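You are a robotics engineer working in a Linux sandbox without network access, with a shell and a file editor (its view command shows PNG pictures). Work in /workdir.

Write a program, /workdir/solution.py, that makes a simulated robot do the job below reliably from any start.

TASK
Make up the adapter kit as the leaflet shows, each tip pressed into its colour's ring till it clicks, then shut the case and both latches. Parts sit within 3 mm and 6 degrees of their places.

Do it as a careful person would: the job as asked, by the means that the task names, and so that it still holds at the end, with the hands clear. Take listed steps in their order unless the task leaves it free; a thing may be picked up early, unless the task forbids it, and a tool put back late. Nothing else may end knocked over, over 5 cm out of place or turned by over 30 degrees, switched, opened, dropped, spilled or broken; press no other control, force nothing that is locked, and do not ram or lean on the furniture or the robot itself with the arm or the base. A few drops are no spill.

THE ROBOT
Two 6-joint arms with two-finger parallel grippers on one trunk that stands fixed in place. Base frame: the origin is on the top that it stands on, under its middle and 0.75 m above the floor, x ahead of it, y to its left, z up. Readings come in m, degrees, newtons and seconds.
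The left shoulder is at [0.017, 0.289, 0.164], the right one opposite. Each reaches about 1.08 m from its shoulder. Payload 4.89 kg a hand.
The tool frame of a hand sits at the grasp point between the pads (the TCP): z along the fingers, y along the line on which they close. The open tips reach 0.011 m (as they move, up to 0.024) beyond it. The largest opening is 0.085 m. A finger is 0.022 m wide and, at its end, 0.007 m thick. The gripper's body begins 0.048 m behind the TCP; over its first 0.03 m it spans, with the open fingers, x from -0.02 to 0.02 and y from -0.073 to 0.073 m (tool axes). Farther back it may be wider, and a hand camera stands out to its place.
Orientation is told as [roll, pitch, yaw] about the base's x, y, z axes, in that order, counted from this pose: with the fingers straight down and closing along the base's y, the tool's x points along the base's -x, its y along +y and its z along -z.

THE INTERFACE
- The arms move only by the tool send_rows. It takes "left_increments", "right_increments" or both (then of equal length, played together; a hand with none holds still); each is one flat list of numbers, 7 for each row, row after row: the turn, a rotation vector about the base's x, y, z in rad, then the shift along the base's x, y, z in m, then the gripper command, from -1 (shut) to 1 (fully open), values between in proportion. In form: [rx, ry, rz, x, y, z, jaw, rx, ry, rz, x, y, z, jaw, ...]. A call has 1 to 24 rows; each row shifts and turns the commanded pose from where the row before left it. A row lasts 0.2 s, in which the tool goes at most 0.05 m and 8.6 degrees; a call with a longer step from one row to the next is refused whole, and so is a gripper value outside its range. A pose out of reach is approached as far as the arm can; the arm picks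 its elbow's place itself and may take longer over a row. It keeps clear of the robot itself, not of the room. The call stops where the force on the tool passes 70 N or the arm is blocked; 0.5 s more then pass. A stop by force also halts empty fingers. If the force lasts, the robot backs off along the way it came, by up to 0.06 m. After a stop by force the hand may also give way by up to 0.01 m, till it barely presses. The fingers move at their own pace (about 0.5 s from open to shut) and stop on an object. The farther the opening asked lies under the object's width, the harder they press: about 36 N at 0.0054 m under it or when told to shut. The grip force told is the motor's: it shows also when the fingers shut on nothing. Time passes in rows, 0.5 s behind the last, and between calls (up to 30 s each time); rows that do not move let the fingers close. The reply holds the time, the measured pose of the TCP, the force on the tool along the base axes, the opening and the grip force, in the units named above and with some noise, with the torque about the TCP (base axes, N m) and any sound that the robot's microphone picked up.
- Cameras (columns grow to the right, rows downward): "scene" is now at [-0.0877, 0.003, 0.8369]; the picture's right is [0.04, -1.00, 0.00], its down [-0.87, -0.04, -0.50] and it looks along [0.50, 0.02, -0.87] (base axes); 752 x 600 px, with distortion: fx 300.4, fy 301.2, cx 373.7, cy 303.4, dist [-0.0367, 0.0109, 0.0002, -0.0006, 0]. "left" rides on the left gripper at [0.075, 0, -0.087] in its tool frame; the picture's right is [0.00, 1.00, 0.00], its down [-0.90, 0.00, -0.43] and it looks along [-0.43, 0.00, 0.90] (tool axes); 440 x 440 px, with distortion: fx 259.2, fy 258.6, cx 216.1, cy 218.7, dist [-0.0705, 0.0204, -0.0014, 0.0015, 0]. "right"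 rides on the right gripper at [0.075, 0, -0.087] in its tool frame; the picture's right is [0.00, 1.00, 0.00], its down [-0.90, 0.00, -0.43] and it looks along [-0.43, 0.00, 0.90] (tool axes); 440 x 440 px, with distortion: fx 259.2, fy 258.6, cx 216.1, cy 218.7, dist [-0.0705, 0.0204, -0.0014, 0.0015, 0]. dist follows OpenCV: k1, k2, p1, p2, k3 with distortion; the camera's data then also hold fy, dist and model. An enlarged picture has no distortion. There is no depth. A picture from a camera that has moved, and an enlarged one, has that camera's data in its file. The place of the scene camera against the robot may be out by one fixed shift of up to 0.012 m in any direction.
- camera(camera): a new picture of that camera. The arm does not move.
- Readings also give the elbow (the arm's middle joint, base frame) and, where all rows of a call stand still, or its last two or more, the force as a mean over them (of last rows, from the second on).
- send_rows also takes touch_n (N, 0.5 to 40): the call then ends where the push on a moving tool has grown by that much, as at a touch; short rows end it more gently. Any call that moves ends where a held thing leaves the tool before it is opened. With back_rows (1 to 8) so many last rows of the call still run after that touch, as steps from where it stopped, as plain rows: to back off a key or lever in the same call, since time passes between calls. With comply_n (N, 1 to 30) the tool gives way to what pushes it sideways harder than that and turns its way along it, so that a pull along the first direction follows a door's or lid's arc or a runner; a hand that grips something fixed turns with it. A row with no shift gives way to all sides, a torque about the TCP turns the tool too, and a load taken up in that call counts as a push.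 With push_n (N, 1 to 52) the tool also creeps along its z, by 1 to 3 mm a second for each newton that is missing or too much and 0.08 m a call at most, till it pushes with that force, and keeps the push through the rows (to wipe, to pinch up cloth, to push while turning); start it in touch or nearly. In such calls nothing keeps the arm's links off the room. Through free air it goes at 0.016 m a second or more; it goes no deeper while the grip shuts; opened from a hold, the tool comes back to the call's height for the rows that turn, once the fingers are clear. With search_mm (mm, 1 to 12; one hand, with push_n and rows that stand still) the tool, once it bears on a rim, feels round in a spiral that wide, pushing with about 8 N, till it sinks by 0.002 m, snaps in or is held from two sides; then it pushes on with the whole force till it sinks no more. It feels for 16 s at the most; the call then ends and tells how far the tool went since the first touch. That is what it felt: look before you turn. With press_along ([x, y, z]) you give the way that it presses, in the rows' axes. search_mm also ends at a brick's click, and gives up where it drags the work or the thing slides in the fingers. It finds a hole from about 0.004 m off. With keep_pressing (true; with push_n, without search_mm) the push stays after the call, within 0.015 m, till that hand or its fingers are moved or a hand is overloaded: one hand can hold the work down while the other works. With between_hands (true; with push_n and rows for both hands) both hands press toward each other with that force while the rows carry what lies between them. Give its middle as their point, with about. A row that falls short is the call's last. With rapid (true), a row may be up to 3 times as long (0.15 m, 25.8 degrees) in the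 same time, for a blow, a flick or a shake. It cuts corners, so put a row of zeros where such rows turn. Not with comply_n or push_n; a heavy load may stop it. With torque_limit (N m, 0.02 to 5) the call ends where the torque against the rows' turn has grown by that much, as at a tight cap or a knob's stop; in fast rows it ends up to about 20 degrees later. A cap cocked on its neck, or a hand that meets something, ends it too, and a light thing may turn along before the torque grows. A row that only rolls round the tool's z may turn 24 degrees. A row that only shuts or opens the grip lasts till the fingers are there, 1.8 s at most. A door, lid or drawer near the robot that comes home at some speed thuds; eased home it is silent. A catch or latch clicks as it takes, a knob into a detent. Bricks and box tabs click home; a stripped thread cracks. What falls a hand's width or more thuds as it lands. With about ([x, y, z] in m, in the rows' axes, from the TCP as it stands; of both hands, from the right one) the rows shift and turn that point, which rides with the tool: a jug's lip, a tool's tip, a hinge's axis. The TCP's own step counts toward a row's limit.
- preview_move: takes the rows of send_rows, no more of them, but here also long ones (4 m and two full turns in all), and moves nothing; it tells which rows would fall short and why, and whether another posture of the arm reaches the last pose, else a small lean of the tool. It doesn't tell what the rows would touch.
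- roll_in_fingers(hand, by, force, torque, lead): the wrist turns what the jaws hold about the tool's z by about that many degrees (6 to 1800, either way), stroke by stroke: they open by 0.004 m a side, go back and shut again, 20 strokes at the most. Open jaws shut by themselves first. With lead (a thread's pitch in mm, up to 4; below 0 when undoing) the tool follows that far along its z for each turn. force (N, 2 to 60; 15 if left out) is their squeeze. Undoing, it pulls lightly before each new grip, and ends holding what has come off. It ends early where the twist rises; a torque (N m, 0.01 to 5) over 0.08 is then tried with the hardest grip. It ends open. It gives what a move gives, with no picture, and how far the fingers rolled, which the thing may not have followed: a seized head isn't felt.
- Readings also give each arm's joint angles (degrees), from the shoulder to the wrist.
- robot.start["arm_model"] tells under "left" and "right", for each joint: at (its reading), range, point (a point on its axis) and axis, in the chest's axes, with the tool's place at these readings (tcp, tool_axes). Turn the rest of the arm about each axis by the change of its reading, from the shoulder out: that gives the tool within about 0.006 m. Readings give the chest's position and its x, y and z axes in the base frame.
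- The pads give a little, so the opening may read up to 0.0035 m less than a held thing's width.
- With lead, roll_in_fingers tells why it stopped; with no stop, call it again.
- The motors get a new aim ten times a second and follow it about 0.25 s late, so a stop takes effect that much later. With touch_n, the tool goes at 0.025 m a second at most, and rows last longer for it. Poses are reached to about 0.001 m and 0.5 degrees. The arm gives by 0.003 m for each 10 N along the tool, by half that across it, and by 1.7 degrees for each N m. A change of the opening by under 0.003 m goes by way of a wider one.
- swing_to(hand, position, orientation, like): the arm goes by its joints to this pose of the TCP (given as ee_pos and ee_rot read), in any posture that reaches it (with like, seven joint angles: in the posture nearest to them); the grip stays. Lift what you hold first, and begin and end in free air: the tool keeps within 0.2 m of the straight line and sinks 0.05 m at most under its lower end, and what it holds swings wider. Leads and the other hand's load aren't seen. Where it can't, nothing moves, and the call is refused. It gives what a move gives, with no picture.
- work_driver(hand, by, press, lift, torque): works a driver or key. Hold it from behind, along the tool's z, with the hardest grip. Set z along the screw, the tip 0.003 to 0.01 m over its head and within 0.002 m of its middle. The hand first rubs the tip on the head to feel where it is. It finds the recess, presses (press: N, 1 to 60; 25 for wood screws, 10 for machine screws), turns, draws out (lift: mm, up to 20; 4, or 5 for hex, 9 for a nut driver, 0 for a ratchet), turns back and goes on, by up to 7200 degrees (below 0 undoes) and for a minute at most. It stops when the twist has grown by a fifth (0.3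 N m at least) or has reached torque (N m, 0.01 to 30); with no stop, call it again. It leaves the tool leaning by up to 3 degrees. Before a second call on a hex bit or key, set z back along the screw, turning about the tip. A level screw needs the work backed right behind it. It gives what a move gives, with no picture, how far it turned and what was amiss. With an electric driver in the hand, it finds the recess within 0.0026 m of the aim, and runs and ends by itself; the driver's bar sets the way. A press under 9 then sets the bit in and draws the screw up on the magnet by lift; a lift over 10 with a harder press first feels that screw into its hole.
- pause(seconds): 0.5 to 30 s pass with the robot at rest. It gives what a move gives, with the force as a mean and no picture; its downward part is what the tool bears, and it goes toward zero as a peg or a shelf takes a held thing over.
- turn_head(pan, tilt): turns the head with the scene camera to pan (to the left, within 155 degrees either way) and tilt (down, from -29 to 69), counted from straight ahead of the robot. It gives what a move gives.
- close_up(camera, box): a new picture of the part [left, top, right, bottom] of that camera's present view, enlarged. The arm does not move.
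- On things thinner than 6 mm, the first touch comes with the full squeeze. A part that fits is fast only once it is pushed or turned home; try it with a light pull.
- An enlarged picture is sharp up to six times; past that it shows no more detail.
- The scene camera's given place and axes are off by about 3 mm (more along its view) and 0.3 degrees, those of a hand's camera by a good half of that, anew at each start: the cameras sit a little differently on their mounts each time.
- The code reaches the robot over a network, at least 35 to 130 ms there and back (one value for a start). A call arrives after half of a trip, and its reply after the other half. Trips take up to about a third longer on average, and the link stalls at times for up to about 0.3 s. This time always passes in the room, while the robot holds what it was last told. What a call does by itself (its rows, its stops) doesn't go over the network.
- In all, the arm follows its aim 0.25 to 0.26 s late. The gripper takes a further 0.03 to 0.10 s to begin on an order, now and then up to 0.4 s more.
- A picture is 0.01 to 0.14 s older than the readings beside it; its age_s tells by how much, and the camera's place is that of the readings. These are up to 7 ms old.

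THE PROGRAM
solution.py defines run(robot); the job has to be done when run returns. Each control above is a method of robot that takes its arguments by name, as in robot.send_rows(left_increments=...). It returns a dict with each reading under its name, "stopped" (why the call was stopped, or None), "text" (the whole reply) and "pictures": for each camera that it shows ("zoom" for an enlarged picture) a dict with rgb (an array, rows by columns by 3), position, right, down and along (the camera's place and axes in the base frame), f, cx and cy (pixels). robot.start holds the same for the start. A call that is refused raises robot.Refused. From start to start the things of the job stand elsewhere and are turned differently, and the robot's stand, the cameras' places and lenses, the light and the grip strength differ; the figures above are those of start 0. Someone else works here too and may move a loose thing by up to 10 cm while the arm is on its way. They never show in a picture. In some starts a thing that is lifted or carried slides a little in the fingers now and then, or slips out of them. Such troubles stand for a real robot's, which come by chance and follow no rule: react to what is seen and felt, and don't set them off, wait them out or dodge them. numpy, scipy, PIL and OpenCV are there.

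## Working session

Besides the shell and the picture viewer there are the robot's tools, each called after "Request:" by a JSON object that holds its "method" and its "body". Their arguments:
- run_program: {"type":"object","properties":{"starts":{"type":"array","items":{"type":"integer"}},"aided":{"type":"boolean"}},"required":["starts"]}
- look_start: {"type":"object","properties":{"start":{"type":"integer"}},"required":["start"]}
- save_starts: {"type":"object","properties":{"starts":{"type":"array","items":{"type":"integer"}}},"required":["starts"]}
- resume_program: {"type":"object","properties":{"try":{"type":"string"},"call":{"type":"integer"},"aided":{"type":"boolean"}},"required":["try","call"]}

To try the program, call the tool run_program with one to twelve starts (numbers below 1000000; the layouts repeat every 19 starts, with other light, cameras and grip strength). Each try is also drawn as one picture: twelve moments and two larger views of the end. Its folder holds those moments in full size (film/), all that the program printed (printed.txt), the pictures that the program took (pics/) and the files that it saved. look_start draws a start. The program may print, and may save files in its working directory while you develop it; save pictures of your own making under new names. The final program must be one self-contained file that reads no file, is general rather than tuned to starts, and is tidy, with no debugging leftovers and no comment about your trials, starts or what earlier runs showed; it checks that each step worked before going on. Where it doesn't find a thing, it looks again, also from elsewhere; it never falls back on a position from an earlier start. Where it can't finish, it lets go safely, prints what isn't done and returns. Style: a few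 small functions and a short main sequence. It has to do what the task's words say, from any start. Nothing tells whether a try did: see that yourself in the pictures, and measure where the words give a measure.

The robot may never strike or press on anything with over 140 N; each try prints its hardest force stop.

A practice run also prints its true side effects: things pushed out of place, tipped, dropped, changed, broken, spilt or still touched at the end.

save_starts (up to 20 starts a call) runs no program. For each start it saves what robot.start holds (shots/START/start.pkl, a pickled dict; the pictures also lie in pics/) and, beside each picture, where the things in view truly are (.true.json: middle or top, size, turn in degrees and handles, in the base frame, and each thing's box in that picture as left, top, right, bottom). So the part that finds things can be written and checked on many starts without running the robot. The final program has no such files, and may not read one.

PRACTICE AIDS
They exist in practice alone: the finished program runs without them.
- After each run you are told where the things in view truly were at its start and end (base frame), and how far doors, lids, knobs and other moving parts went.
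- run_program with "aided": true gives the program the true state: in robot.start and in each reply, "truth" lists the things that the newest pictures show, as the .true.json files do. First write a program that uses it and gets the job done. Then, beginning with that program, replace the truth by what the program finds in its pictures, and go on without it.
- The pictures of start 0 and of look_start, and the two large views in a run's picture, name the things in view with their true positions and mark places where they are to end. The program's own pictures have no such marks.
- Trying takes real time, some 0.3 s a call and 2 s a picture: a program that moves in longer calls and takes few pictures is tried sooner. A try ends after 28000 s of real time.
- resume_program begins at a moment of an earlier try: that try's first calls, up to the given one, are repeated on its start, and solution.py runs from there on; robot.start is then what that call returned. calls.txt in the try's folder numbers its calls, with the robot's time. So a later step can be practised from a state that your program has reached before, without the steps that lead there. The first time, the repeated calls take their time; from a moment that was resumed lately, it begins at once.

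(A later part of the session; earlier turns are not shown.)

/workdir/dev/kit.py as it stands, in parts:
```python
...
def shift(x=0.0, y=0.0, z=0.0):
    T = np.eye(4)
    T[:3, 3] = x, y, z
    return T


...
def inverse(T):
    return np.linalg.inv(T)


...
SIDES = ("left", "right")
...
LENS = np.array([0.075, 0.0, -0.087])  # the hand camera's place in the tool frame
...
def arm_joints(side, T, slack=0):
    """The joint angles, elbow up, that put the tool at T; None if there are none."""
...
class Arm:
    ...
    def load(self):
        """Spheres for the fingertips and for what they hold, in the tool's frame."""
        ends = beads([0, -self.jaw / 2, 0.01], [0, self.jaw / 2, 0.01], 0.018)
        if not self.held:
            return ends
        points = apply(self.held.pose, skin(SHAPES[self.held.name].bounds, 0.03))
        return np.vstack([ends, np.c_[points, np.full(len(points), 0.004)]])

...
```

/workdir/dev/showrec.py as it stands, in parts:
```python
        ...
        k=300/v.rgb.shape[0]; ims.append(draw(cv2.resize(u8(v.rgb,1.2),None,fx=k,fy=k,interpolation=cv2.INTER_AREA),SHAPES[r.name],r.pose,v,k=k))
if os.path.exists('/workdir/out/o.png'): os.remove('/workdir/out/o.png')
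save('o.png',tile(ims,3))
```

```bash
cd /workdir/dev; cat src/60_plan.py src/36_survey.py
```

```text
# ---------------------------------------------------------------- choosing how to hold a part

Grip = collections.namedtuple("Grip", "cost tool width askew")  # the tool's pose in the part's frame
Way = collections.namedtuple("Way", "cost part opening joints")  # the part's pose, turned to suit the grip
Plan = collections.namedtuple("Plan", "cost arm grip pick put")
Held = collections.namedtuple("Held", "name pose width source")  # the part's pose in the tool's frame
NO_PLAN = Plan(np.inf, None, None, None, None)
TAKING, LEAVING = (0.007, 0.004, 0.0025), (0.004, 0.002)  # how far each open finger may stand off the part
PITCHES = (0, 10, 20, 30, 45, 60, 75, 90, 105, 125, 145)


def askew(name, grip, pivot, axis, angle):
    """The grip turned about a point so that the pads no longer lie flat on the part, which may then follow them."""
    tool = shift(*pivot) @ twist(np.r_[0, 0, 0, axis * np.radians(angle)]) @ shift(*-pivot) @ grip.tool
    x, y, z = apply(inverse(tool), surface(name)).T
    between = np.flatnonzero((abs(x) < 10.5 * MM) & (z < fingertip(grip.width) - 2.3 * MM))
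    contacts = between[np.argsort(y[between])][[0, -1]] if len(between) else [0, 0]
    if np.ptp(apply(inverse(grip.tool), surface(name)[contacts])[:, 1]) > grip.width - 1.2 * MM:  # both on its flanks
        width = np.ptp(y[contacts]).round(3)
        tool = tool @ shift(0, y[contacts].mean(), fingertip(grip.width) - fingertip(width))
        yield Grip(grip.cost + 5 + abs(angle) / 5, tool, width, True)


@functools.lru_cache(None)
def surface(name):
    """Points all over a part's body, or all over a tip."""
    pieces = SHAPES[name].pieces[:2 if name in TIPS else 1]
    edges = [piece[ConvexHull(piece).simplices[:, ends]] for piece in pieces for ends in ([0, 1], [1, 2])]
    lines = [np.linspace(a, b, int(np.linalg.norm(b - a) / 0.002) + 2) for a, b in np.vstack(edges)]
    return np.unique(np.vstack(lines).round(3), axis=0)


@functools.lru_cache(None)
def grips(name):
    """The ways to hold a part. The smaller and the more off its middle the pads' contact is, the more it costs."""
    shape, found = SHAPES[name], []
    for side in [np.eye(4), turn("x", 90) if name in TIPS else turn("z", 90)]:
        points = apply(inverse(side), shape.points if name in TIPS else shape.pieces[0]) / MM
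        near, far = points[:, 1].min(), points[:, 1].max()
        if np.ptp(apply(inverse(side), shape.points)[:, 1]) > 0.06:
            continue
        faces = [points[abs(points[:, 1] - y) < 0.25][:, ::2] for y in (near, far)]
        low, high = np.max([f.min(0) for f in faces], axis=0), np.min([f.max(0) for f in faces], axis=0)
        face = np.stack(np.meshgrid(*[np.linspace(a, b, int(b - a) + 2) for a, b in zip(low, high)]), -1).reshape(-1, 2)
        reaches = (np.ptp(points[:, 0]) / 2 - 1.6, -5, 2.5 if name in TIPS else 1, 7, 11, 17)
        depths = FOAM + 1.8 - seat(name)[2, 3] / MM + np.arange(-10.5, 15, 3.5)
        signs, width, lengthwise = (-1, 1), round(far - near, 1) * MM, side[2, 2] < 0.5
        if name in TIPS:
            depths, signs = ((-4.4,), signs) if lengthwise else (depths, (1,))
        for pitch, sign, reach, depth in itertools.product(PITCHES, signs, reaches, depths):
            along, across = np.array([[sign * np.sin(np.radians(pitch)), -np.cos(np.radians(pitch))],
                                      [sign * np.cos(np.radians(pitch)), np.sin(np.radians(pitch))]])
            end = np.array([(low[0] + high[0]) / 2 + sign * (reach - 11 * abs(across[0])), depth + 11 * across[1]])
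            bites = np.min([11 - abs((face - end) @ across), (end - face) @ along, 37 - (end - face) @ along], axis=0)
            if bites.max() > 2.4:
                touched = face[bites > 0]
                spread, (lever, level) = np.sqrt(touched.var(0).sum()), touched.mean(0)
                cost = (4 / bites.max()) ** 2 + (4 / spread) ** 2 + (lever / (spread + 3)) ** 2
                tool = side @ shift(end[0] * MM, (near + far) / 2 * MM, end[1] * MM) @ turn("y", -sign * pitch)
                grip = Grip(cost, tool @ shift(z=fingertip(width)) @ DOWN, width, False)
                pivot = apply(side, np.array([lever, (near + far) / 2, level]) * MM)
                if name not in TIPS:
                    turns = [(grip.tool[:3, 0], angle) for angle in (10, 20) if pitch <= 45]
                elif lengthwise:
                    turns = [(grip.tool[:3, 2], angle) for angle in (12, 25, 40) if pitch <= 30]
                else:
                    turns = [(np.eye(3)[0], angle) for angle in (12, 25, 40) if pitch > 30 and reach < 5]
                found += [grip] + [other for axis, angle in turns for s in (-1, 1)
                                   for other in askew(name, grip, pivot, axis, s * angle)]
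    return [grip._replace(tool=grip.tool @ turn("z", flip)) for grip in found if grip.cost < 25 for flip in (0, 180)]


@functools.lru_cache(None)
def gripper_skin(opening):
    fingers = finger_boxes(opening)
    return np.vstack([skin(fingers[:2] + fingers[3:5], 4 * MM), skin(fingers[2::3], 7 * MM),
                      skin(palm_boxes(opening), 13 * MM)])


@functools.lru_cache(None)
def pad_ends(opening):
    return np.array([[x, s * (opening / 2 + y), fingertip(opening), 1]
                     for x in (-0.011, 0.011) for y in (0, 0.0075) for s in (-1, 1)])


def tightness(world, tool, opening, boxes):
    """A cost that grows as the gripper comes near to things; infinite if it would touch one."""
    points = apply(tool, gripper_skin(opening))
    gaps = np.r_[separations(points, boxes + [BOTTOM]).min(1), world.from_clutter(points).min() - 2 * MM]
    return np.sum((2.2 * MM / gaps) ** 2) if gaps.min() > 0.8 * MM else np.inf


class Access:
    """The ways in which the hands can have their grips on a part at some pose."""

    def __init__(self, world, name, pose, margins):
        self.world, self.name, self.margins, self.boxes = world, name, margins, world.boxes(without=name)
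        self.near = [b for b, d in zip(self.boxes, separations(pose[None, :3, 3], self.boxes)) if d < 0.19]
        if name in TIPS:
            pose = shift(*pose[:3, 3]) @ turn("z", np.degrees(np.arctan2(pose[1, 2], pose[0, 2]))) @ turn(
                "y", angle_between(pose[:3, 2], [0, 0, 1])) if pose[2, 2] < 0.9999 else pose
        self.poses = np.array([pose @ T for T in spins(name)])
        tools = np.float32(self.poses[None, :, :3]) @ np.float32([grip.tool for grip in grips(name)])[:, None]
        tilts = np.degrees(np.arccos(-tools[..., 2, 2].clip(-1, 1)))
        cants = np.degrees(np.arcsin(abs(tools[..., 2, 1]).clip(0, 1)))
        possible = (tilts < 73) & (cants < 63) & [[margins is TAKING or not grip.askew] for grip in grips(name)]
        ends = np.float32([pad_ends(grip.width) for grip in grips(name)])[np.nonzero(possible)[0]]
        ends = (ends @ tools[possible].transpose(0, 2, 1)).reshape(-1, 3)
        possible[possible] = distances(ends, self.near + [BOTTOM]).reshape(-1, 8).min(1) > 0.8 * MM
        self.leaning = np.where(possible, (tilts / 55) ** 2 + (cants / 40) ** 2, np.inf)
        for tool in world.failures:
            if gap(tool, pose)[0] < 0.05:
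                self.leaning += 10 * (abs((tools[..., 1:3] * tool[:3, 1:3]).sum(2)).min(2) > 0.97)
        self.rooms, self.ways = {}, {}

    def fingers(self, tool, width, part):
        """The cost of the room for the gripper, and the best opening."""
        if tightness(self.world, tool, width, self.near) == np.inf:
            return np.inf, None
        boxes = self.near + SHAPES[self.name].boxes(part)[:1]
        openings = [width + 2 * margin for margin in self.margins]
        cost, opening = min((tightness(self.world, tool, opening, boxes), opening) for opening in openings)
        clear = cost < np.inf and all(tightness(self.world, above(tool, height), opening, self.near) < np.inf
                                      for height in (0.012, 0.03, HOVER))
        return (cost if clear else np.inf), opening

    def way(self, k, arm):
        """The cheapest way for this arm to have grip number k on the part."""
        if (k, arm) in self.ways:
            return self.ways[k, arm]
        grip, other, options, choice = grips(self.name)[k], arm.other(parked=True), [], Way(np.inf, None, None, None)
        for spin in np.flatnonzero(self.leaning[k] < np.inf):
            tool = self.poses[spin] @ grip.tool
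            low, high = arm_joints(arm.side, tool), arm_joints(arm.side, above(tool))
            if low is not None and high is not None:
                options.append((self.leaning[k, spin] + effort(high, PARKED) / 250, spin, tool, low, high))
        for cost, spin, tool, low, high in sorted(options):
            slack = min(arm.slack(q, other, self.boxes) for q in (low, high)) if cost + 0.8 < choice.cost else 0
            if slack > 0:
                if (k, spin) not in self.rooms:
                    self.rooms[k, spin] = self.fingers(tool, grip.width, self.poses[spin])
                room, opening = self.rooms[k, spin]
                if cost + room + ramp(slack, 0.02, 0) < choice.cost:
                    choice = Way(cost + room + ramp(slack, 0.02, 0), self.poses[spin], opening, high)
        self.ways[k, arm] = choice
        return choice


def transfer(source, goal, limit=30):
    """The cheapest plan to take the part from one access to the other."""
    options, choice = grips(source.name), NO_PLAN._replace(cost=limit)
    bounds = np.array([grip.cost for grip in options]) + source.leaning.min(1) + goal.leaning.min(1)
    for k, arm in itertools.product(np.argsort(bounds), source.world.arms):
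        if bounds[k] + 3 > choice.cost:
            break
        pick = source.way(k, arm)
        if options[k].cost + pick.cost + 1 < choice.cost:
            cost = options[k].cost + pick.cost + goal.way(k, arm).cost
            if cost < choice.cost:
                choice = Plan(cost, arm, options[k], pick, goal.way(k, arm))
    return choice if choice.arm else NO_PLAN


def lying(world, name):
    """Whether this is a tip that does not stand on its pin."""
    return name in TIPS and bool(world.parts[name][2, 2] < 0.9)


def stages(world, name):
    """Places on the board to set a part down on and take it anew: for each, its attitude and the poses there."""
    board, pose = world.stands[0], world.parts[name]
    others = [b for other, at in world.parts.items() if other != name for b in SHAPES[other].boxes(at)]
    places = apply(board, np.array([[x, y, 16] for x in (-60, -20, 20, 60) for y in (-47.5, 17, 57)]) * MM)
    room = distances(places, others + sum(case_boxes(world.case, world.lid), []))
    rating = np.minimum(room, world.from_clutter(places)).clip(None, 0.08)
    places = places[np.argsort(0.1 * np.linalg.norm(places - [0.3, -0.1, 0], axis=1) - rating)[:3]]
    attitudes = [turn("y", 90)] * lying(world, name) + [np.eye(4)]
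    if name not in (*TIPS, "car plug") and pose[2, 2] < 0.7:
        sides = [turn(axis, angle) for axis in ("xy" if name in HEADS else "x") for angle in (-90, 90)]
        attitudes.append(max(sides, key=lambda side: side[2, :3] @ pose[2, :3]))
    for halfway, attitude in enumerate(attitudes):
        rest = shift(z=-apply(attitude, SHAPES[name].points)[:, 2].min()) @ attitude
        for place in places:
            yield halfway, [shift(*place) @ turn("z", yaw) @ rest for yaw in range(0, 360, 45)]


def choose(world, name, aside=False):
    """The plan for a part's next move, and whether that leads to its seat."""
    source = Access(world, name, world.parts[name], TAKING)
    goal = Access(world, name, world.case @ seat(name), LEAVING)
    direct, staged = NO_PLAN if aside else transfer(source, goal, 40), NO_PLAN
    for halfway, poses in stages(world, name):
        for pose in poses:
            if min(direct.cost, staged.cost) > 13:
                stage = Access(world, name, pose, LEAVING if halfway and name in TIPS else TAKING)
                plan = transfer(source, stage, min(staged.cost - 3, 45))
                rest = min(transfer(stage, goal, 15).cost, 25 if halfway else 45) if plan.arm else np.inf
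                staged = plan._replace(cost=plan.cost + rest) if plan.cost + rest < staged.cost else staged
        if min(direct.cost, staged.cost) < 30:
            break
    return (direct, True) if direct.cost < staged.cost + 3 else (staged, False)


def blocks(world, name, names):
    """Whether one of these parts could be got at if that part were gone."""
    pose = world.parts.pop(name)
    free = any(choose(world, other)[0].arm for other in names)
    world.parts[name] = pose
    return free


def next_move(world, names):
    """Choose a move toward packing one of these parts: its own, a daring one, or that of a part in its way."""
    boxes, packed = [b for name in names for b in SHAPES[name].boxes(world.parts[name])], world.packed
    neighbours = [name for name, pose in world.parts.items()
                  if name not in names and not (name in packed and name in TIPS)
                  and distances(apply(pose, surface(name)), boxes).min() < 0.03]
    first = any(lying(world, name) for name in names)  # lying tips need the room that the others would take up
    options = [(penalty + 4 * rank + 12 * (first and not lying(world, name)), name, daring)
               for rank, name in enumerate(names) for penalty, daring in ((0, 0), (12, 0.012), (20, 0.022))]
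    options += [(70 if name in packed else 26, name, 0) for name in neighbours]
    choice = np.inf, None, 0, NO_PLAN, False
    for penalty, name, world.daring in sorted(options):
        if penalty + 8 < choice[0] and (name not in packed or blocks(world, name, names)):
            plan, seats = choose(world, name, aside=name in neighbours)
            choice = min(choice, (penalty + plan.cost, name, world.daring, plan, seats), key=lambda option: option[0])
    _, name, world.daring, plan, seats = choice
    return name, plan, seats


# ---------------------------------------------------------------- surveying the table

def overview(camera):
    """The table as the scene camera sees it, laid together from enlarged pictures and seen from above."""
    eye, pitch, image = camera.whole.eye, 0.7 * MM, np.zeros((828, 1657, 3), np.float32)
    view = View(image, shift(*eye) @ turn("z", 90) @ DOWN, eye[2] / pitch, ([0.58, 0.66] - eye[1::-1]) / pitch)
    tiles = [camera.shoot(camera.whole.pose, prism(rectangle(0.3, 0.39, x, y), 0, 0))
             for x in (0.21, 0.5) for y in (-0.385, 0, 0.385)]
    square = prism(rectangle(0.2, 0.2, 0.3), 0, 0)[::2]
    for border, tile in itertools.product((6, 0), tiles):
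        warp = cv2.getPerspectiveTransform(np.float32(tile.project(square) + border), np.float32(view.project(square)))
        padded = np.pad(tile.rgb, [(border, border), (border, border), (0, 0)], "edge")
        cv2.warpPerspective(padded, warp, image.shape[1::-1], view.rgb, borderMode=cv2.BORDER_TRANSPARENT)
    return view


def novelty(view, old):
    """How much each pixel differs from all that lay near it in an older picture, from 0 to 1."""
    new, near = view.smoothed(2), np.ones((7, 7), np.uint8)
    return ramp(np.maximum(new - cv2.dilate(old, near), cv2.erode(old, near) - new).max(2), 0.05, 0.15)


def case_boxes(case, lid):
    """The case's lower half with its latches, and the five sides of its lid."""
    hinge = case @ shift(0, 0.1665, 0.022) @ turn("x", -lid)
    return ([box((-143, 143), (-31, 163), (0, FOAM), case), box((-145, 145), (159, 172), (0, 27), case),
             box((-145, 145), (-33, -28), (0, 22), case)]
            + [box((s * 140, s * 145), (-33, 163), (0, 22), case) for s in (-1, 1)]
            + [box((x - 17, x + 17), (-69, -31), (0, 20), case) for x in (-80, 80)],
            [box((-146, 146), (-199, 0), (38, 43), hinge)]
            + [box((-146, 146), y, (0, 43), hinge) for y in ((-8, 0), (-203, -194))]
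            + [box((s * 140, s * 146), (-199, 0), (0, 43), hinge) for s in (-1, 1)])


def find_stands(view, case, angle):
    """The poses of the board and of the tray."""
    lower, lid = case_boxes(case, angle)
    poses = []
    for shape, paint in ((BOARD, "board"), (TRAY, "grey")):
        like = likeness(view, paint) * ramp(view.bright, 0.3, 0.5)
        like[silhouette(view, corners(lid))] = 0.3
        like[silhouette(view, corners(lower))] = 0
        length, width, _ = np.ptp(shape.points, axis=0) / MM
        top = shape.points[:, 2].max()
        _, pose = match(view, like, patch(length, width, 5 * MM, 5, 20), top, 5 * MM, range(0, 180, 4))
        starts = [shift(x, y, -top) @ pose @ turn("z", spin) for spin in range(0, 360, 90)
                  for x, y in itertools.product((-0.012, 0, 0.012), repeat=2)]
        fits = [refine(shape, start, [view], FLAT, (8, 5, 3, 2, 1.3, 1), lid) for start in starts]
        poses.append(max(fits, key=lambda f: f[1])[0])
    return poses


def stand_boxes(board, tray):
    rim = [((-111, 111), (s * 81, s * 86)) for s in (-1, 1)] + [((s * 106, s * 111), (-86, 86)) for s in (-1, 1)]
    return ([box((-115.5, 115.5), (-105.5, 105.5), (0, 16), board), box((-108, 108), (-83, 83), (0, 4), tray)]
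            + [box(x, y, (0, 12.5), tray) for x, y in rim])


def blank(view):
    """Paint the parked arms, and the floor beyond the table's right end, as bare table. Returns that end's y."""
    spheres = np.vstack([TRUNK[:4]] + [arm_spheres(side, PARKED)[1] for side in SIDES])
    arms = silhouette(view, [ball(s[:3], s[3] + 0.012) for s in spheres if s[2] < 0.6])
    arms[int(view.project([0.108, 0, 0])[1]):] = True
    floor = np.logical_and.accumulate((likeness(view, "wood") < 0.5).mean(0)[::-1] > 0.85)[::-1]
    view.rgb[arms | floor] = view.white * PAINT["wood"]
    view.forget()
    return view.at_height(np.array([np.sum(~floor), 0]), 0)[1]


def find_clutter(view, boxes):
    """A coarse view that holds the distances from any clutter, and from such as is big enough to be tall."""
    def patches(mask, radius):
        disc = np.hypot(*np.mgrid[-radius:radius + 1, -radius:radius + 1]) < radius + 0.5
        core = ndimage.binary_opening(np.pad(mask, 20, "edge"), disc)[20:-20, 20:-20]
        return ndimage.binary_dilation(core, iterations=radius // 2, mask=mask)

    strange = cv2.blur(unlikeness(view, ["wood", "shade"]).clip(0, 0.11), (9, 9)) > 0.062
    strange = (strange & ~silhouette(view, corners(boxes), 5 * MM))[::6, ::6]
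    strange = patches(strange, 8) | patches(strange & (unlikeness(view, ["white"])[::6, ::6] > 0.15), 3)
    strange[0, 0], size = True, 6 * view.pixel_size(np.zeros(3))
    _, labels, stats, _ = cv2.connectedComponentsWithStats(np.uint8(strange))
    big = strange & ((stats[:, 1] == 0) | (stats[:, 2:4].max(1) * size > 0.16))[labels]
    signed = [ndimage.distance_transform_edt(~mask) - ndimage.distance_transform_edt(mask) for mask in (strange, big)]
    return View(np.dstack(signed) * size, view.pose, view.f / 6, view.centre / 6)


def spot(view, name, free):
    """The score and rough pose of the likeliest place of a part, among the pixels that are free."""
    like = likeness(view, {"lead": "blue", "brick": "grey"}.get(name, paint_of(name))) * free
    if name in TIPS:
        return match(view, like, patch(18, 10, MM, 4, 6), 19 * MM, MM, range(0, 180, 30))
    if name in HEADS:
        return match(view, like, patch(38, 34, 2 * MM, 8, 6), 19 * MM, 2 * MM, range(0, 90, 30))
    if name == "car plug":
        return match(view, like, patch(60, 24, 2 * MM, 5, 6), 16 * MM, 2 * MM, range(0, 180, 10))
    if name == "lead":  # by its blue tie
        score, pose = match(view, like, patch(9, 32, MM, 2, 5), 23 * MM, MM, range(0, 180, 15))
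        return score, shift(z=-8 * MM) @ pose
    size = view.pixel_size(view.at_height(view.middle, 0))  # the brick, by its plain top with edges all round
    edges = ramp(ndimage.gaussian_gradient_magnitude(np.log(view.bright + 0.1), MM / size) * MM / size, 0.008, 0.03)
    top, rim = patch(98, 34, 2 * MM, 3, 4).clip(0), patch(98, 34, 2 * MM, 3, 4).clip(None, 0) / -2
    image = np.dstack([like * ramp(view.bright, 0.4, 0.8), edges * free])
    score, pose = match(view, image, np.dstack([top, rim - top]), 30 * MM, 2 * MM, range(0, 180, 5))
    return score - 0.9, shift(z=-13 * MM) @ pose
```

```bash
cd /workdir/runs/036_start104; python3 - <<'E'
import cv2,numpy as np,json,glob
def mosaic(ids):
    ims=[cv2.imread(f'pics/{i:03d}_zoom.png') for i in ids]
    ims=[cv2.resize(im,(200,int(200*im.shape[0]/im.shape[1]))) for im in ims]
    return ims
ids=[427,431,442,452,453,454,455,456,457,460,471,473,476,478,479,480,481,482,483,485,488,490,492,494,505,507,509,516,522,528,529,530,531,532,533]
tiles=[]
for i in ids:
    im=cv2.imread(f'pics/{i:03d}_zoom.png'); k=250/max(im.shape[:2]); im=cv2.resize(im,None,fx=k,fy=k,interpolation=cv2.INTER_AREA)
    t=np.zeros((250,250,3),np.uint8); t[:im.shape[0],:im.shape[1]]=np.clip(im*1.5,0,255)[:250,:250]
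    cv2.putText(t,str(i),(3,16),0,0.6,(0,0,255),2); tiles.append(t)
rows=[np.hstack(tiles[k:k+7]) for k in range(0,35,7)]
cv2.imwrite('/workdir/out/o.png',np.vstack(rows))
E
```

```text
(no output)
```

View /workdir/out/o.png

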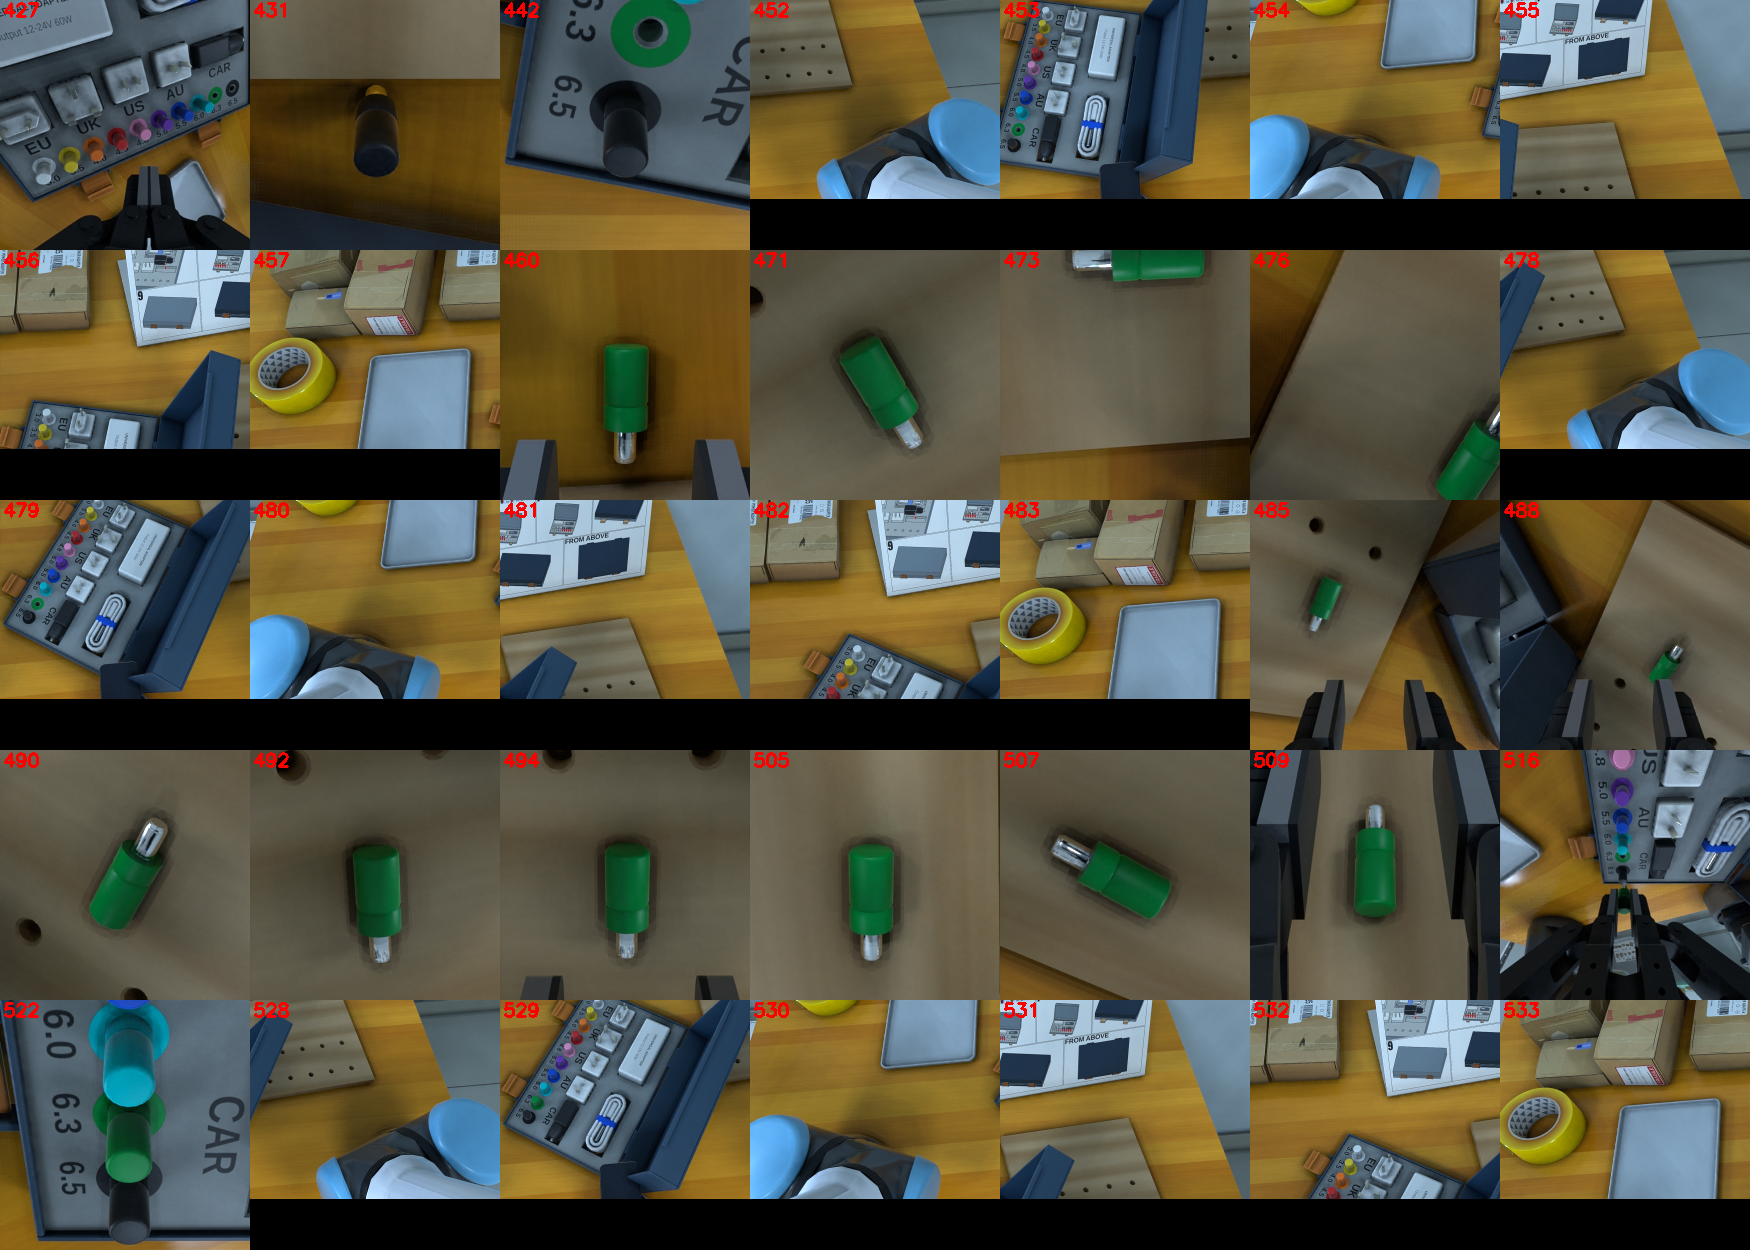

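```bash
cd /workdir/dev; cat src/10_geometry.py; cat /workdir/runs/036_start104/pics/473_zoom.json
```

```text
"""Pack the universal adapter kit in the leaflet's order, shut the case and latch it.

Lengths are in metres, angles in degrees, poses are 4 x 4 matrices in the base frame.
"""
import collections
import functools
import heapq
import itertools

import cv2
import numpy as np
from numpy.lib.stride_tricks import sliding_window_view
from scipy import ndimage
from scipy.optimize import least_squares
from scipy.spatial import ConvexHull
from scipy.spatial.transform import Rotation

MM = 0.001
DOWN = np.diag([-1.0, 1.0, -1.0, 1.0])  # the tool with its fingers straight down


class Trouble(Exception):
    """A step did not work out."""


# ---------------------------------------------------------------- geometry

def shift(x=0.0, y=0.0, z=0.0):
    T = np.eye(4)
    T[:3, 3] = x, y, z
    return T


def turn(axis, angle):
    i, j = {"x": (1, 2), "y": (2, 0), "z": (0, 1)}[axis]
    c, s = np.cos(np.radians(angle)), np.sin(np.radians(angle))
    T = np.eye(4)
    T[i, i], T[i, j], T[j, i], T[j, j] = c, -s, s, c
    return T


def twist(v):
    """The pose given by a shift and a rotation vector."""
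    T = shift(*v[:3])
    T[:3, :3] = Rotation.from_rotvec(v[3:]).as_matrix()
    return T


def inverse(T):
    return np.linalg.inv(T)


def apply(T, points):
    return np.asarray(points) @ T[:3, :3].T + T[:3, 3]


def change(A, B):
    """Shift and rotation vector, in base axes, that lead from pose A to pose B."""
    return np.r_[B[:3, 3] - A[:3, 3], Rotation.from_matrix(B[:3, :3] @ A[:3, :3].T).as_rotvec()]


def changed(T, v):
    out = twist(v)
    out[:3, :3] = out[:3, :3] @ T[:3, :3]
    out[:3, 3] += T[:3, 3]
    return out


def gap(A, B):
    """Distance and angle between two poses."""
    v = change(A, B)
    return np.linalg.norm(v[:3]), np.degrees(np.linalg.norm(v[3:]))


def angle_between(a, b):
    return np.degrees(np.arctan2(np.linalg.norm(np.cross(a, b)), np.dot(a, b)))


def heading(T):
    return np.degrees(np.arctan2(T[1, 0], T[0, 0]))


def box(x, y, z, frame=np.eye(4)):
    """A box, as (pose, half sizes), from its ranges in mm along the axes of a frame."""
    ranges = np.array([x, y, z]) * MM
    return frame @ shift(*ranges.mean(1)), np.abs(ranges[:, 1] - ranges[:, 0]) / 2


BOTTOM = box((-999, 999), (-999, 999), (-99, 0))  # the table


def corners(boxes):
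    return [apply(frame, half * list(itertools.product((-1, 1), repeat=3))) for frame, half in boxes]


def ball(centre, radius):
    ways = np.array([way for way in itertools.product((-1, 0, 1), repeat=3) if any(way)])
    return centre + radius * ways / np.linalg.norm(ways, axis=1, keepdims=True)


def local(points, boxes):
    """The points in the frame of each box, and the boxes' half sizes."""
    frames = np.array([b[0] for b in boxes])
    return (points[None] - frames[:, None, :3, 3]) @ frames[:, :3, :3], np.array([b[1] for b in boxes])[:, None]


def separations(points, boxes):
    """Distance of each point from each box; below zero inside it."""
    inside, half = local(points, boxes)
    x, y, z = np.moveaxis(np.abs(inside) - half, 2, 0)
    outside = np.sqrt(np.maximum(x, 0) ** 2 + np.maximum(y, 0) ** 2 + np.maximum(z, 0) ** 2)
    return outside + np.minimum(np.maximum(np.maximum(x, y), z), 0)


def distances(points, boxes):
    return np.concatenate([separations(points[k:k + 1000], boxes).min(0) for k in range(0, max(len(points), 1), 1000)])


def hidden(eye, points, boxes):
    """Which points have a box between them and the eye."""
    if not boxes:
        return np.zeros(len(points), bool)
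    ends, half = local(points, boxes)
    start, _ = local(eye[None], boxes)
    way = ends - start + 1e-12
    a, b = (-half - start) / way, (half - start) / way
    enter, leave = np.minimum(a, b).max(2), np.maximum(a, b).min(2)
    return ((enter < leave) & (enter < 0.997) & (leave > 0)).any(0)


def skin(boxes, pitch):
    """Points all over the faces of the boxes."""
    out = []
    for frame, half in boxes:
        axes = [np.linspace(-h, h, int(np.ceil(2 * h / pitch)) + 1) for h in half]
        grid = np.stack(np.meshgrid(*axes), -1).reshape(-1, 3)
        out.append(apply(frame, grid[(np.abs(grid) > half - 1e-9).any(1)]))
    return np.vstack(out)


# ---------------------------------------------------------------- the robot's shape

SIDES = ("left", "right")
MIRROR = np.diag([1.0, -1.0, 1.0, 1.0])  # the left arm is the mirror image of the right one
BASE = np.array([0.06, -0.42, 0.164])
UPPER, FORE, OFFSET, WRIST, TOOL = 0.425, 0.392, 0.134, 0.1, 0.242
LENS = np.array([0.075, 0.0, -0.087])  # the hand camera's place in the tool frame
JOINT_RANGE = np.array([[-168, 168], [-93, 110], [8, 157], [-64, 271], [15, 165], [-172, 172]])
PARKED = np.array([20.0, -25.0, 65.0, 40.0, 90.0, 0.0])  # clear of the other arm and of the scene camera's view


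def arm_frames(side, joints):
    """The tool's pose and the corners of the arm, from the shoulder outward."""
    pan, lift, bend, pitch, yaw, roll = joints
    T = shift(*BASE) @ turn("z", pan) @ turn("y", lift)
    corners = [BASE, apply(T, [0, 0.138, 0]), apply(T, [0, 0.138, UPPER])]
    for step in (shift(z=UPPER) @ turn("y", bend), shift(z=FORE), turn("y", -pitch) @ shift(y=OFFSET),
                 shift(x=WRIST) @ turn("x", 90 - yaw)):
        T = T @ step
        corners.append(T[:3, 3])
    T = T @ shift(z=-TOOL) @ DOWN @ turn("z", roll)
    return (T, np.array(corners)) if side == "right" else (MIRROR @ T @ MIRROR, apply(MIRROR, corners))


def arm_joints(side, T, slack=0):
    """The joint angles, elbow up, that put the tool at T; None if there are none."""
    T = T if side == "right" else MIRROR @ T @ MIRROR
    x, z = T[:3, 0], T[:3, 2]
    wrist = T[:3, 3] - TOOL * z - BASE
    if np.hypot(*wrist[:2]) < OFFSET * 1.05:
        return None
    pan = np.arctan2(wrist[1], wrist[0]) - np.arcsin(OFFSET / np.hypot(*wrist[:2]))
    ahead, left = np.array([np.cos(pan), np.sin(pan), 0]), np.array([-np.sin(pan), np.cos(pan), 0])
    slope = np.arctan2(-z @ ahead, -z[2])
    link = np.cos(slope) * ahead - [0, 0, np.sin(slope)]
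    out, up = (wrist - WRIST * link) @ ahead, (wrist - WRIST * link)[2]
    cosine = (out ** 2 + up ** 2 - UPPER ** 2 - FORE ** 2) / (2 * UPPER * FORE)
    if abs(cosine) > 1:
        return None
    bend = np.arccos(cosine)
    lift = np.arctan2(out, up) - np.arctan2(FORE * np.sin(bend), UPPER + FORE * cosine)
    roll = np.arctan2(x @ np.cross(link, z), -x @ link)
    joints = np.degrees([pan, lift, bend, lift + bend - slope, np.arccos(z @ left), roll])
    return joints if ((joints > JOINT_RANGE[:, 0] - slack) & (joints < JOINT_RANGE[:, 1] + slack)).all() else None


def fingertip(opening):
    """How far the fingertips reach beyond the TCP."""
    return np.sqrt(0.0575 ** 2 - (opening / 2 - 0.0057) ** 2) - 0.033


def finger_boxes(opening):
    h, end = opening / 2 / MM, fingertip(opening) / MM
    return [box((-wide, wide), (s * h, s * (h + thick)), (end - top, end - foot))
            for s in (-1, 1) for wide, thick, foot, top in ((11, 7.5, 0, 38), (7.5, 13.5, 6, 42), (14, 33, 41, 60))]


def palm_boxes(opening):
    h = opening / 2 / MM
    return [box((-19.5, 19.5), (-64 - h / 4, 64 + h / 4), (-95, -53)),
            box((-18, 18), (-min(h + 44, 75), min(h + 44, 75)), (-53, fingertip(opening) / MM - 60)),
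            box((-29, 29), (-36, 36), (-160, -67)), box((-38, 38), (-23, 23), (-160, -85)),
            box((-55, -38), (-19, 19), (-128, -83)),
            box((64, 98), (-19, 19), (-117, -78)), box((36, 70), (-8, 8), (-127, -100))]


def beads(a, b, radius):
    """Spheres (x, y, z, radius) that fill the link from a to b."""
    centres = np.linspace(a, b, int(np.linalg.norm(np.subtract(b, a)) / 0.04) + 2)
    return np.c_[centres, np.full(len(centres), radius)]


def arm_spheres(side, joints):
    """The tool's pose, and spheres for the upper arm, the forearm, the wrist and the gripper."""
    T, (base, shoulder, elbow, knee, wrist1, wrist2, wrist3) = arm_frames(side, joints)
    upper = [beads(base * [1, 1, 0], base * [1, 1, 0.2], 0.078), beads(base * [1, 1, 0.4], base, 0.062),
             beads(base, base + 1.08 * (shoulder - base), 0.062),
             beads(shoulder, elbow, 0.055), beads(elbow, knee, 0.06)]
    wrist = [beads(wrist1, wrist2 + 0.1 * (wrist2 - wrist1), 0.043), beads(wrist2, wrist3, 0.043),
             beads(apply(T, [0, 0, -0.255]), apply(T, [0, 0, -0.135]), 0.041)]
    return T, np.vstack(upper), beads(knee, wrist1, 0.043), np.vstack(wrist), carried(T, GRIPPER)


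def carried(T, spheres):
    return np.c_[apply(T, spheres[:, :3]), spheres[:, 3]]


def spacing(a, b):
    """The narrowest gap between two sets of spheres."""
    return (np.linalg.norm(a[:, None, :3] - b[None, :, :3], axis=2) - a[:, None, 3] - b[None, :, 3]).min()


GRIPPER = np.vstack([[0, 0, -0.11, 0.041], [-0.03, 0, -0.105, 0.018], [0, 0, 0, 0.012],
                     beads([0, -0.055, -0.07], [0, 0.055, -0.07], 0.022),
                     beads([0, -0.05, -0.025], [0, 0.05, -0.025], 0.022),
                     beads([0.04, 0, -0.115], [0.08, 0, -0.097], 0.025)])
TRUNK = np.vstack([beads([-0.05, 0, 0.04], [0.05, 0, 0.04], 0.05), beads([0, 0, 0.07], [-0.15, 0, 0.75], 0.028)])
FEET = np.vstack([TRUNK[:4]] + [arm_spheres(side, PARKED)[1][:5] for side in SIDES])  # what stands on the table
{"position": [0.3499, -0.2656, 0.2081], "right": [-0.9999, -0.0039, 0.0114], "down": [0.0013, 0.9041, 0.4273], "along": [-0.012, 0.4272, -0.904], "f": 1272.1, "cx": 218.4, "cy": 310.1, "age_s": 0.082}
```

```bash
cd /workdir/dev; export OMP_NUM_THREADS=1; cat > /tmp/a.py <<'E'
import sys; sys.path.insert(0,'/workdir/dev')
from kit import *
import json,glob
run='/workdir/runs/036_start104/pics/'
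def cam(i):
    d=json.load(open(glob.glob(run+f'{i:03d}_*.json')[0])); T=shift(*d['position']); T[:3,:3]=np.array([d['right'],d['down'],d['along']]).T; return T
lens=shift(*LENS); lens[:3,:3]=np.array([[0,1,0],[-0.9037,0,-0.428],[-0.428,0,0.9037]]).T
for i in (418,427,429,431,437,442,460,471,473,476):
    T=cam(i)@inverse(lens)
    print(i,np.round(T[:3,3]*1000),np.round(T[:3,2],2),[None if (q:=arm_joints(s,T,3)) is None else np.round(q).tolist() for s in SIDES])
E
python3 /tmp/a.py; cat common.py | head -60
```

```text
418 [275. 130. 107.] [ 0. -0. -1.] [[32.0, -11.0, 137.0, 126.0, 90.0, 17.0], [56.0, 20.0, 103.0, 123.0, 90.0, 71.0]]
427 [332. 102. 138.] [-0.32  0.19 -0.93] [[31.0, 7.0, 112.0, 96.0, 90.0, 91.0], [41.0, 18.0, 101.0, 112.0, 69.0, -21.0]]
429 [289. 127. 148.] [ 0. -0. -1.] [[31.0, -13.0, 132.0, 119.0, 90.0, 31.0], [54.0, 18.0, 99.0, 117.0, 90.0, 55.0]]
431 [ 295. -122.   97.] [-0.    0.34 -0.94] [[58.0, 29.0, 88.0, 100.0, 100.0, 149.0], [18.0, -14.0, 146.0, 138.0, 71.0, -71.0]]
437 [177. 155. 107.] [-0.34 -0.   -0.94] [[29.0, -17.0, 139.0, 104.0, 80.0, -152.0], [58.0, 22.0, 99.0, 110.0, 73.0, -124.0]]
442 [177. 156. 106.] [-0.35  0.   -0.94] [[29.0, -17.0, 139.0, 104.0, 80.0, -153.0], [58.0, 23.0, 99.0, 110.0, 73.0, -124.0]]
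460 [ 396. -118.   88.] [ 0.    0.26 -0.96] [[50.0, 33.0, 85.0, 106.0, 100.0, -43.0], [16.0, 1.0, 133.0, 139.0, 75.0, 111.0]]
471 [ 348. -192.  121.] [ 0.  0. -1.] [[53.0, 30.0, 86.0, 116.0, 90.0, 23.0], [17.0, -12.0, 135.0, 124.0, 90.0, 47.0]]
473 [ 349. -191.  121.] [-0.01 -0.   -1.  ] [[53.0, 30.0, 86.0, 115.0, 89.0, 143.0], [17.0, -11.0, 135.0, 123.0, 90.0, -73.0]]
476 [ 345. -190.  121.] [-0. -0. -1.] [[53.0, 29.0, 87.0, 116.0, 90.0, -97.0], [17.0, -11.0, 135.0, 123.0, 90.0, 168.0]]
import numpy as np, cv2, pickle, json, glob, os
def load_start(s):
    return pickle.load(open(f'/workdir/shots/{s}/start.pkl','rb'))
def truth(s):
    t={}
    for c in ['scene','left','right']:
        for x in json.load(open(f'/workdir/shots/{s}/pics/000_{c}.true.json'))['things']: t[x['name']]=x
    return t
def load_pic(path):
    p=json.load(open(path.replace('.png','.json')))
    for k in ['position','right','down','along','dist']:
        if k in p: p[k]=np.array(p[k])
    p['rgb']=cv2.imread(path)[:,:,::-1].copy()
    return p
def project(p,P):
    P=np.asarray(P,float)-p['position']
    z=P@p['along']; x=P@p['right']/z; y=P@p['down']/z
    if p.get('dist') is not None:
        k1,k2,p1,p2,k3=p['dist']; r2=x*x+y*y; g=1+k1*r2+k2*r2*r2+k3*r2**3
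        x,y=x*g+2*p1*x*y+p2*(r2+2*x*x), y*g+p1*(r2+2*y*y)+2*p2*x*y
    return np.stack([p['f']*x+p['cx'],p.get('fy',p['f'])*y+p['cy']],-1)-0.5
def ortho(p,x0,x1,y0,y1,res,z=0):
    xs=np.arange(x1,x0,-res); ys=np.arange(y1,y0,-res)
    X,Y=np.meshgrid(xs,ys,indexing='ij')
    uv=project(p,np.stack([X,Y,np.full_like(X,z)],-1)).astype(np.float32)
    return cv2.remap(p['rgb'],uv[...,0],uv[...,1],cv2.INTER_CUBIC)
def save(name,rgb): cv2.imwrite('/workdir/out/'+name,np.ascontiguousarray(rgb[:,:,::-1]))
def tile(ims,cols):
    h=max(i.shape[0] for i in ims); w=max(i.shape[1] for i in ims)
    rows=-(-len(ims)//cols); o=np.zeros((rows*h,cols*w,3),np.uint8)
    for k,i in enumerate(ims): o[k//cols*h:k//cols*h+i.shape[0],k%cols*w:k%cols*w+i.shape[1]]=i
    return o
from scipy.spatial.transform import Rotation as Rot
def fix(p,x):
    A=np.stack([p['right'],p['down'],p['along']],1); q=dict(p)
    q['position']=p['position']+A@x[:3]; B=A@Rot.from_rotvec(x[3:6]).as_matrix()
    q['right'],q['down'],q['along']=B.T; return q
def runpic(r,i): return load_pic(glob.glob(f'/workdir/runs/{r:03d}_*/pics/{i:03d}_*.png')[0])
def plane(p,o,ex,ey,x0,x1,y0,y1,res,gain=1.5,grid=10,lines=True):
    "view on plane o+X ex+Y ey (mm) with a grid"
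    xs=np.arange(x0,x1,res); ys=np.arange(y1,y0,-res); X,Y=np.meshgrid(xs,ys)
    P=np.array(o)+X[...,None]*np.array(ex)/1000+Y[...,None]*np.array(ey)/1000
    uv=project(p,P).astype(np.float32)
    im=cv2.remap(p['rgb'],uv[...,0],uv[...,1],cv2.INTER_CUBIC)
    if not grid: return im
    im=np.clip(im*gain,0,255).astype(np.uint8).copy()
    for k in range(int(np.ceil(x0/grid))*grid,int(x1),grid):
        u=int(round((k-x0)/res)); im[::(6 if lines else 9999),u:u+1]=(255,0,0); cv2.putText(im,str(k),(u-8,10),0,0.35,(255,255,0),1)
    for k in range(int(np.ceil(y0/grid))*grid,int(y1),grid):
        v=int(round((y1-k)/res)); im[v:v+1,::(6 if lines else 9999)]=(255,0,0); cv2.putText(im,str(k),(1,v+4),0,0.35,(255,255,0),1)
    return im
def data(s):
    import kit
    f=sorted(glob.glob(f'/workdir/runs/*_start{s}/**/data.pkl',recursive=True))[-1]
    D=pickle.load(open(f,'rb')); out={'truth':D.pop('truth')}; S=load_start(s)
    off={a:np.array(S['pictures'][a]['position'])-S[a+'_ee_pos']-Rot.from_euler('xyz',S[a+'_ee_rot'],degrees=True).apply([-0.075,0,0.0872]) for a in('left','right')}
    for k,vs in D.items():
        out[k]=[]
        for v in vs:
            w=kit.View(v['rgb'],v['pose'],v['f'],v['centre'],v['covers']); w.side=v.get('side'); out[k].append(w)
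```

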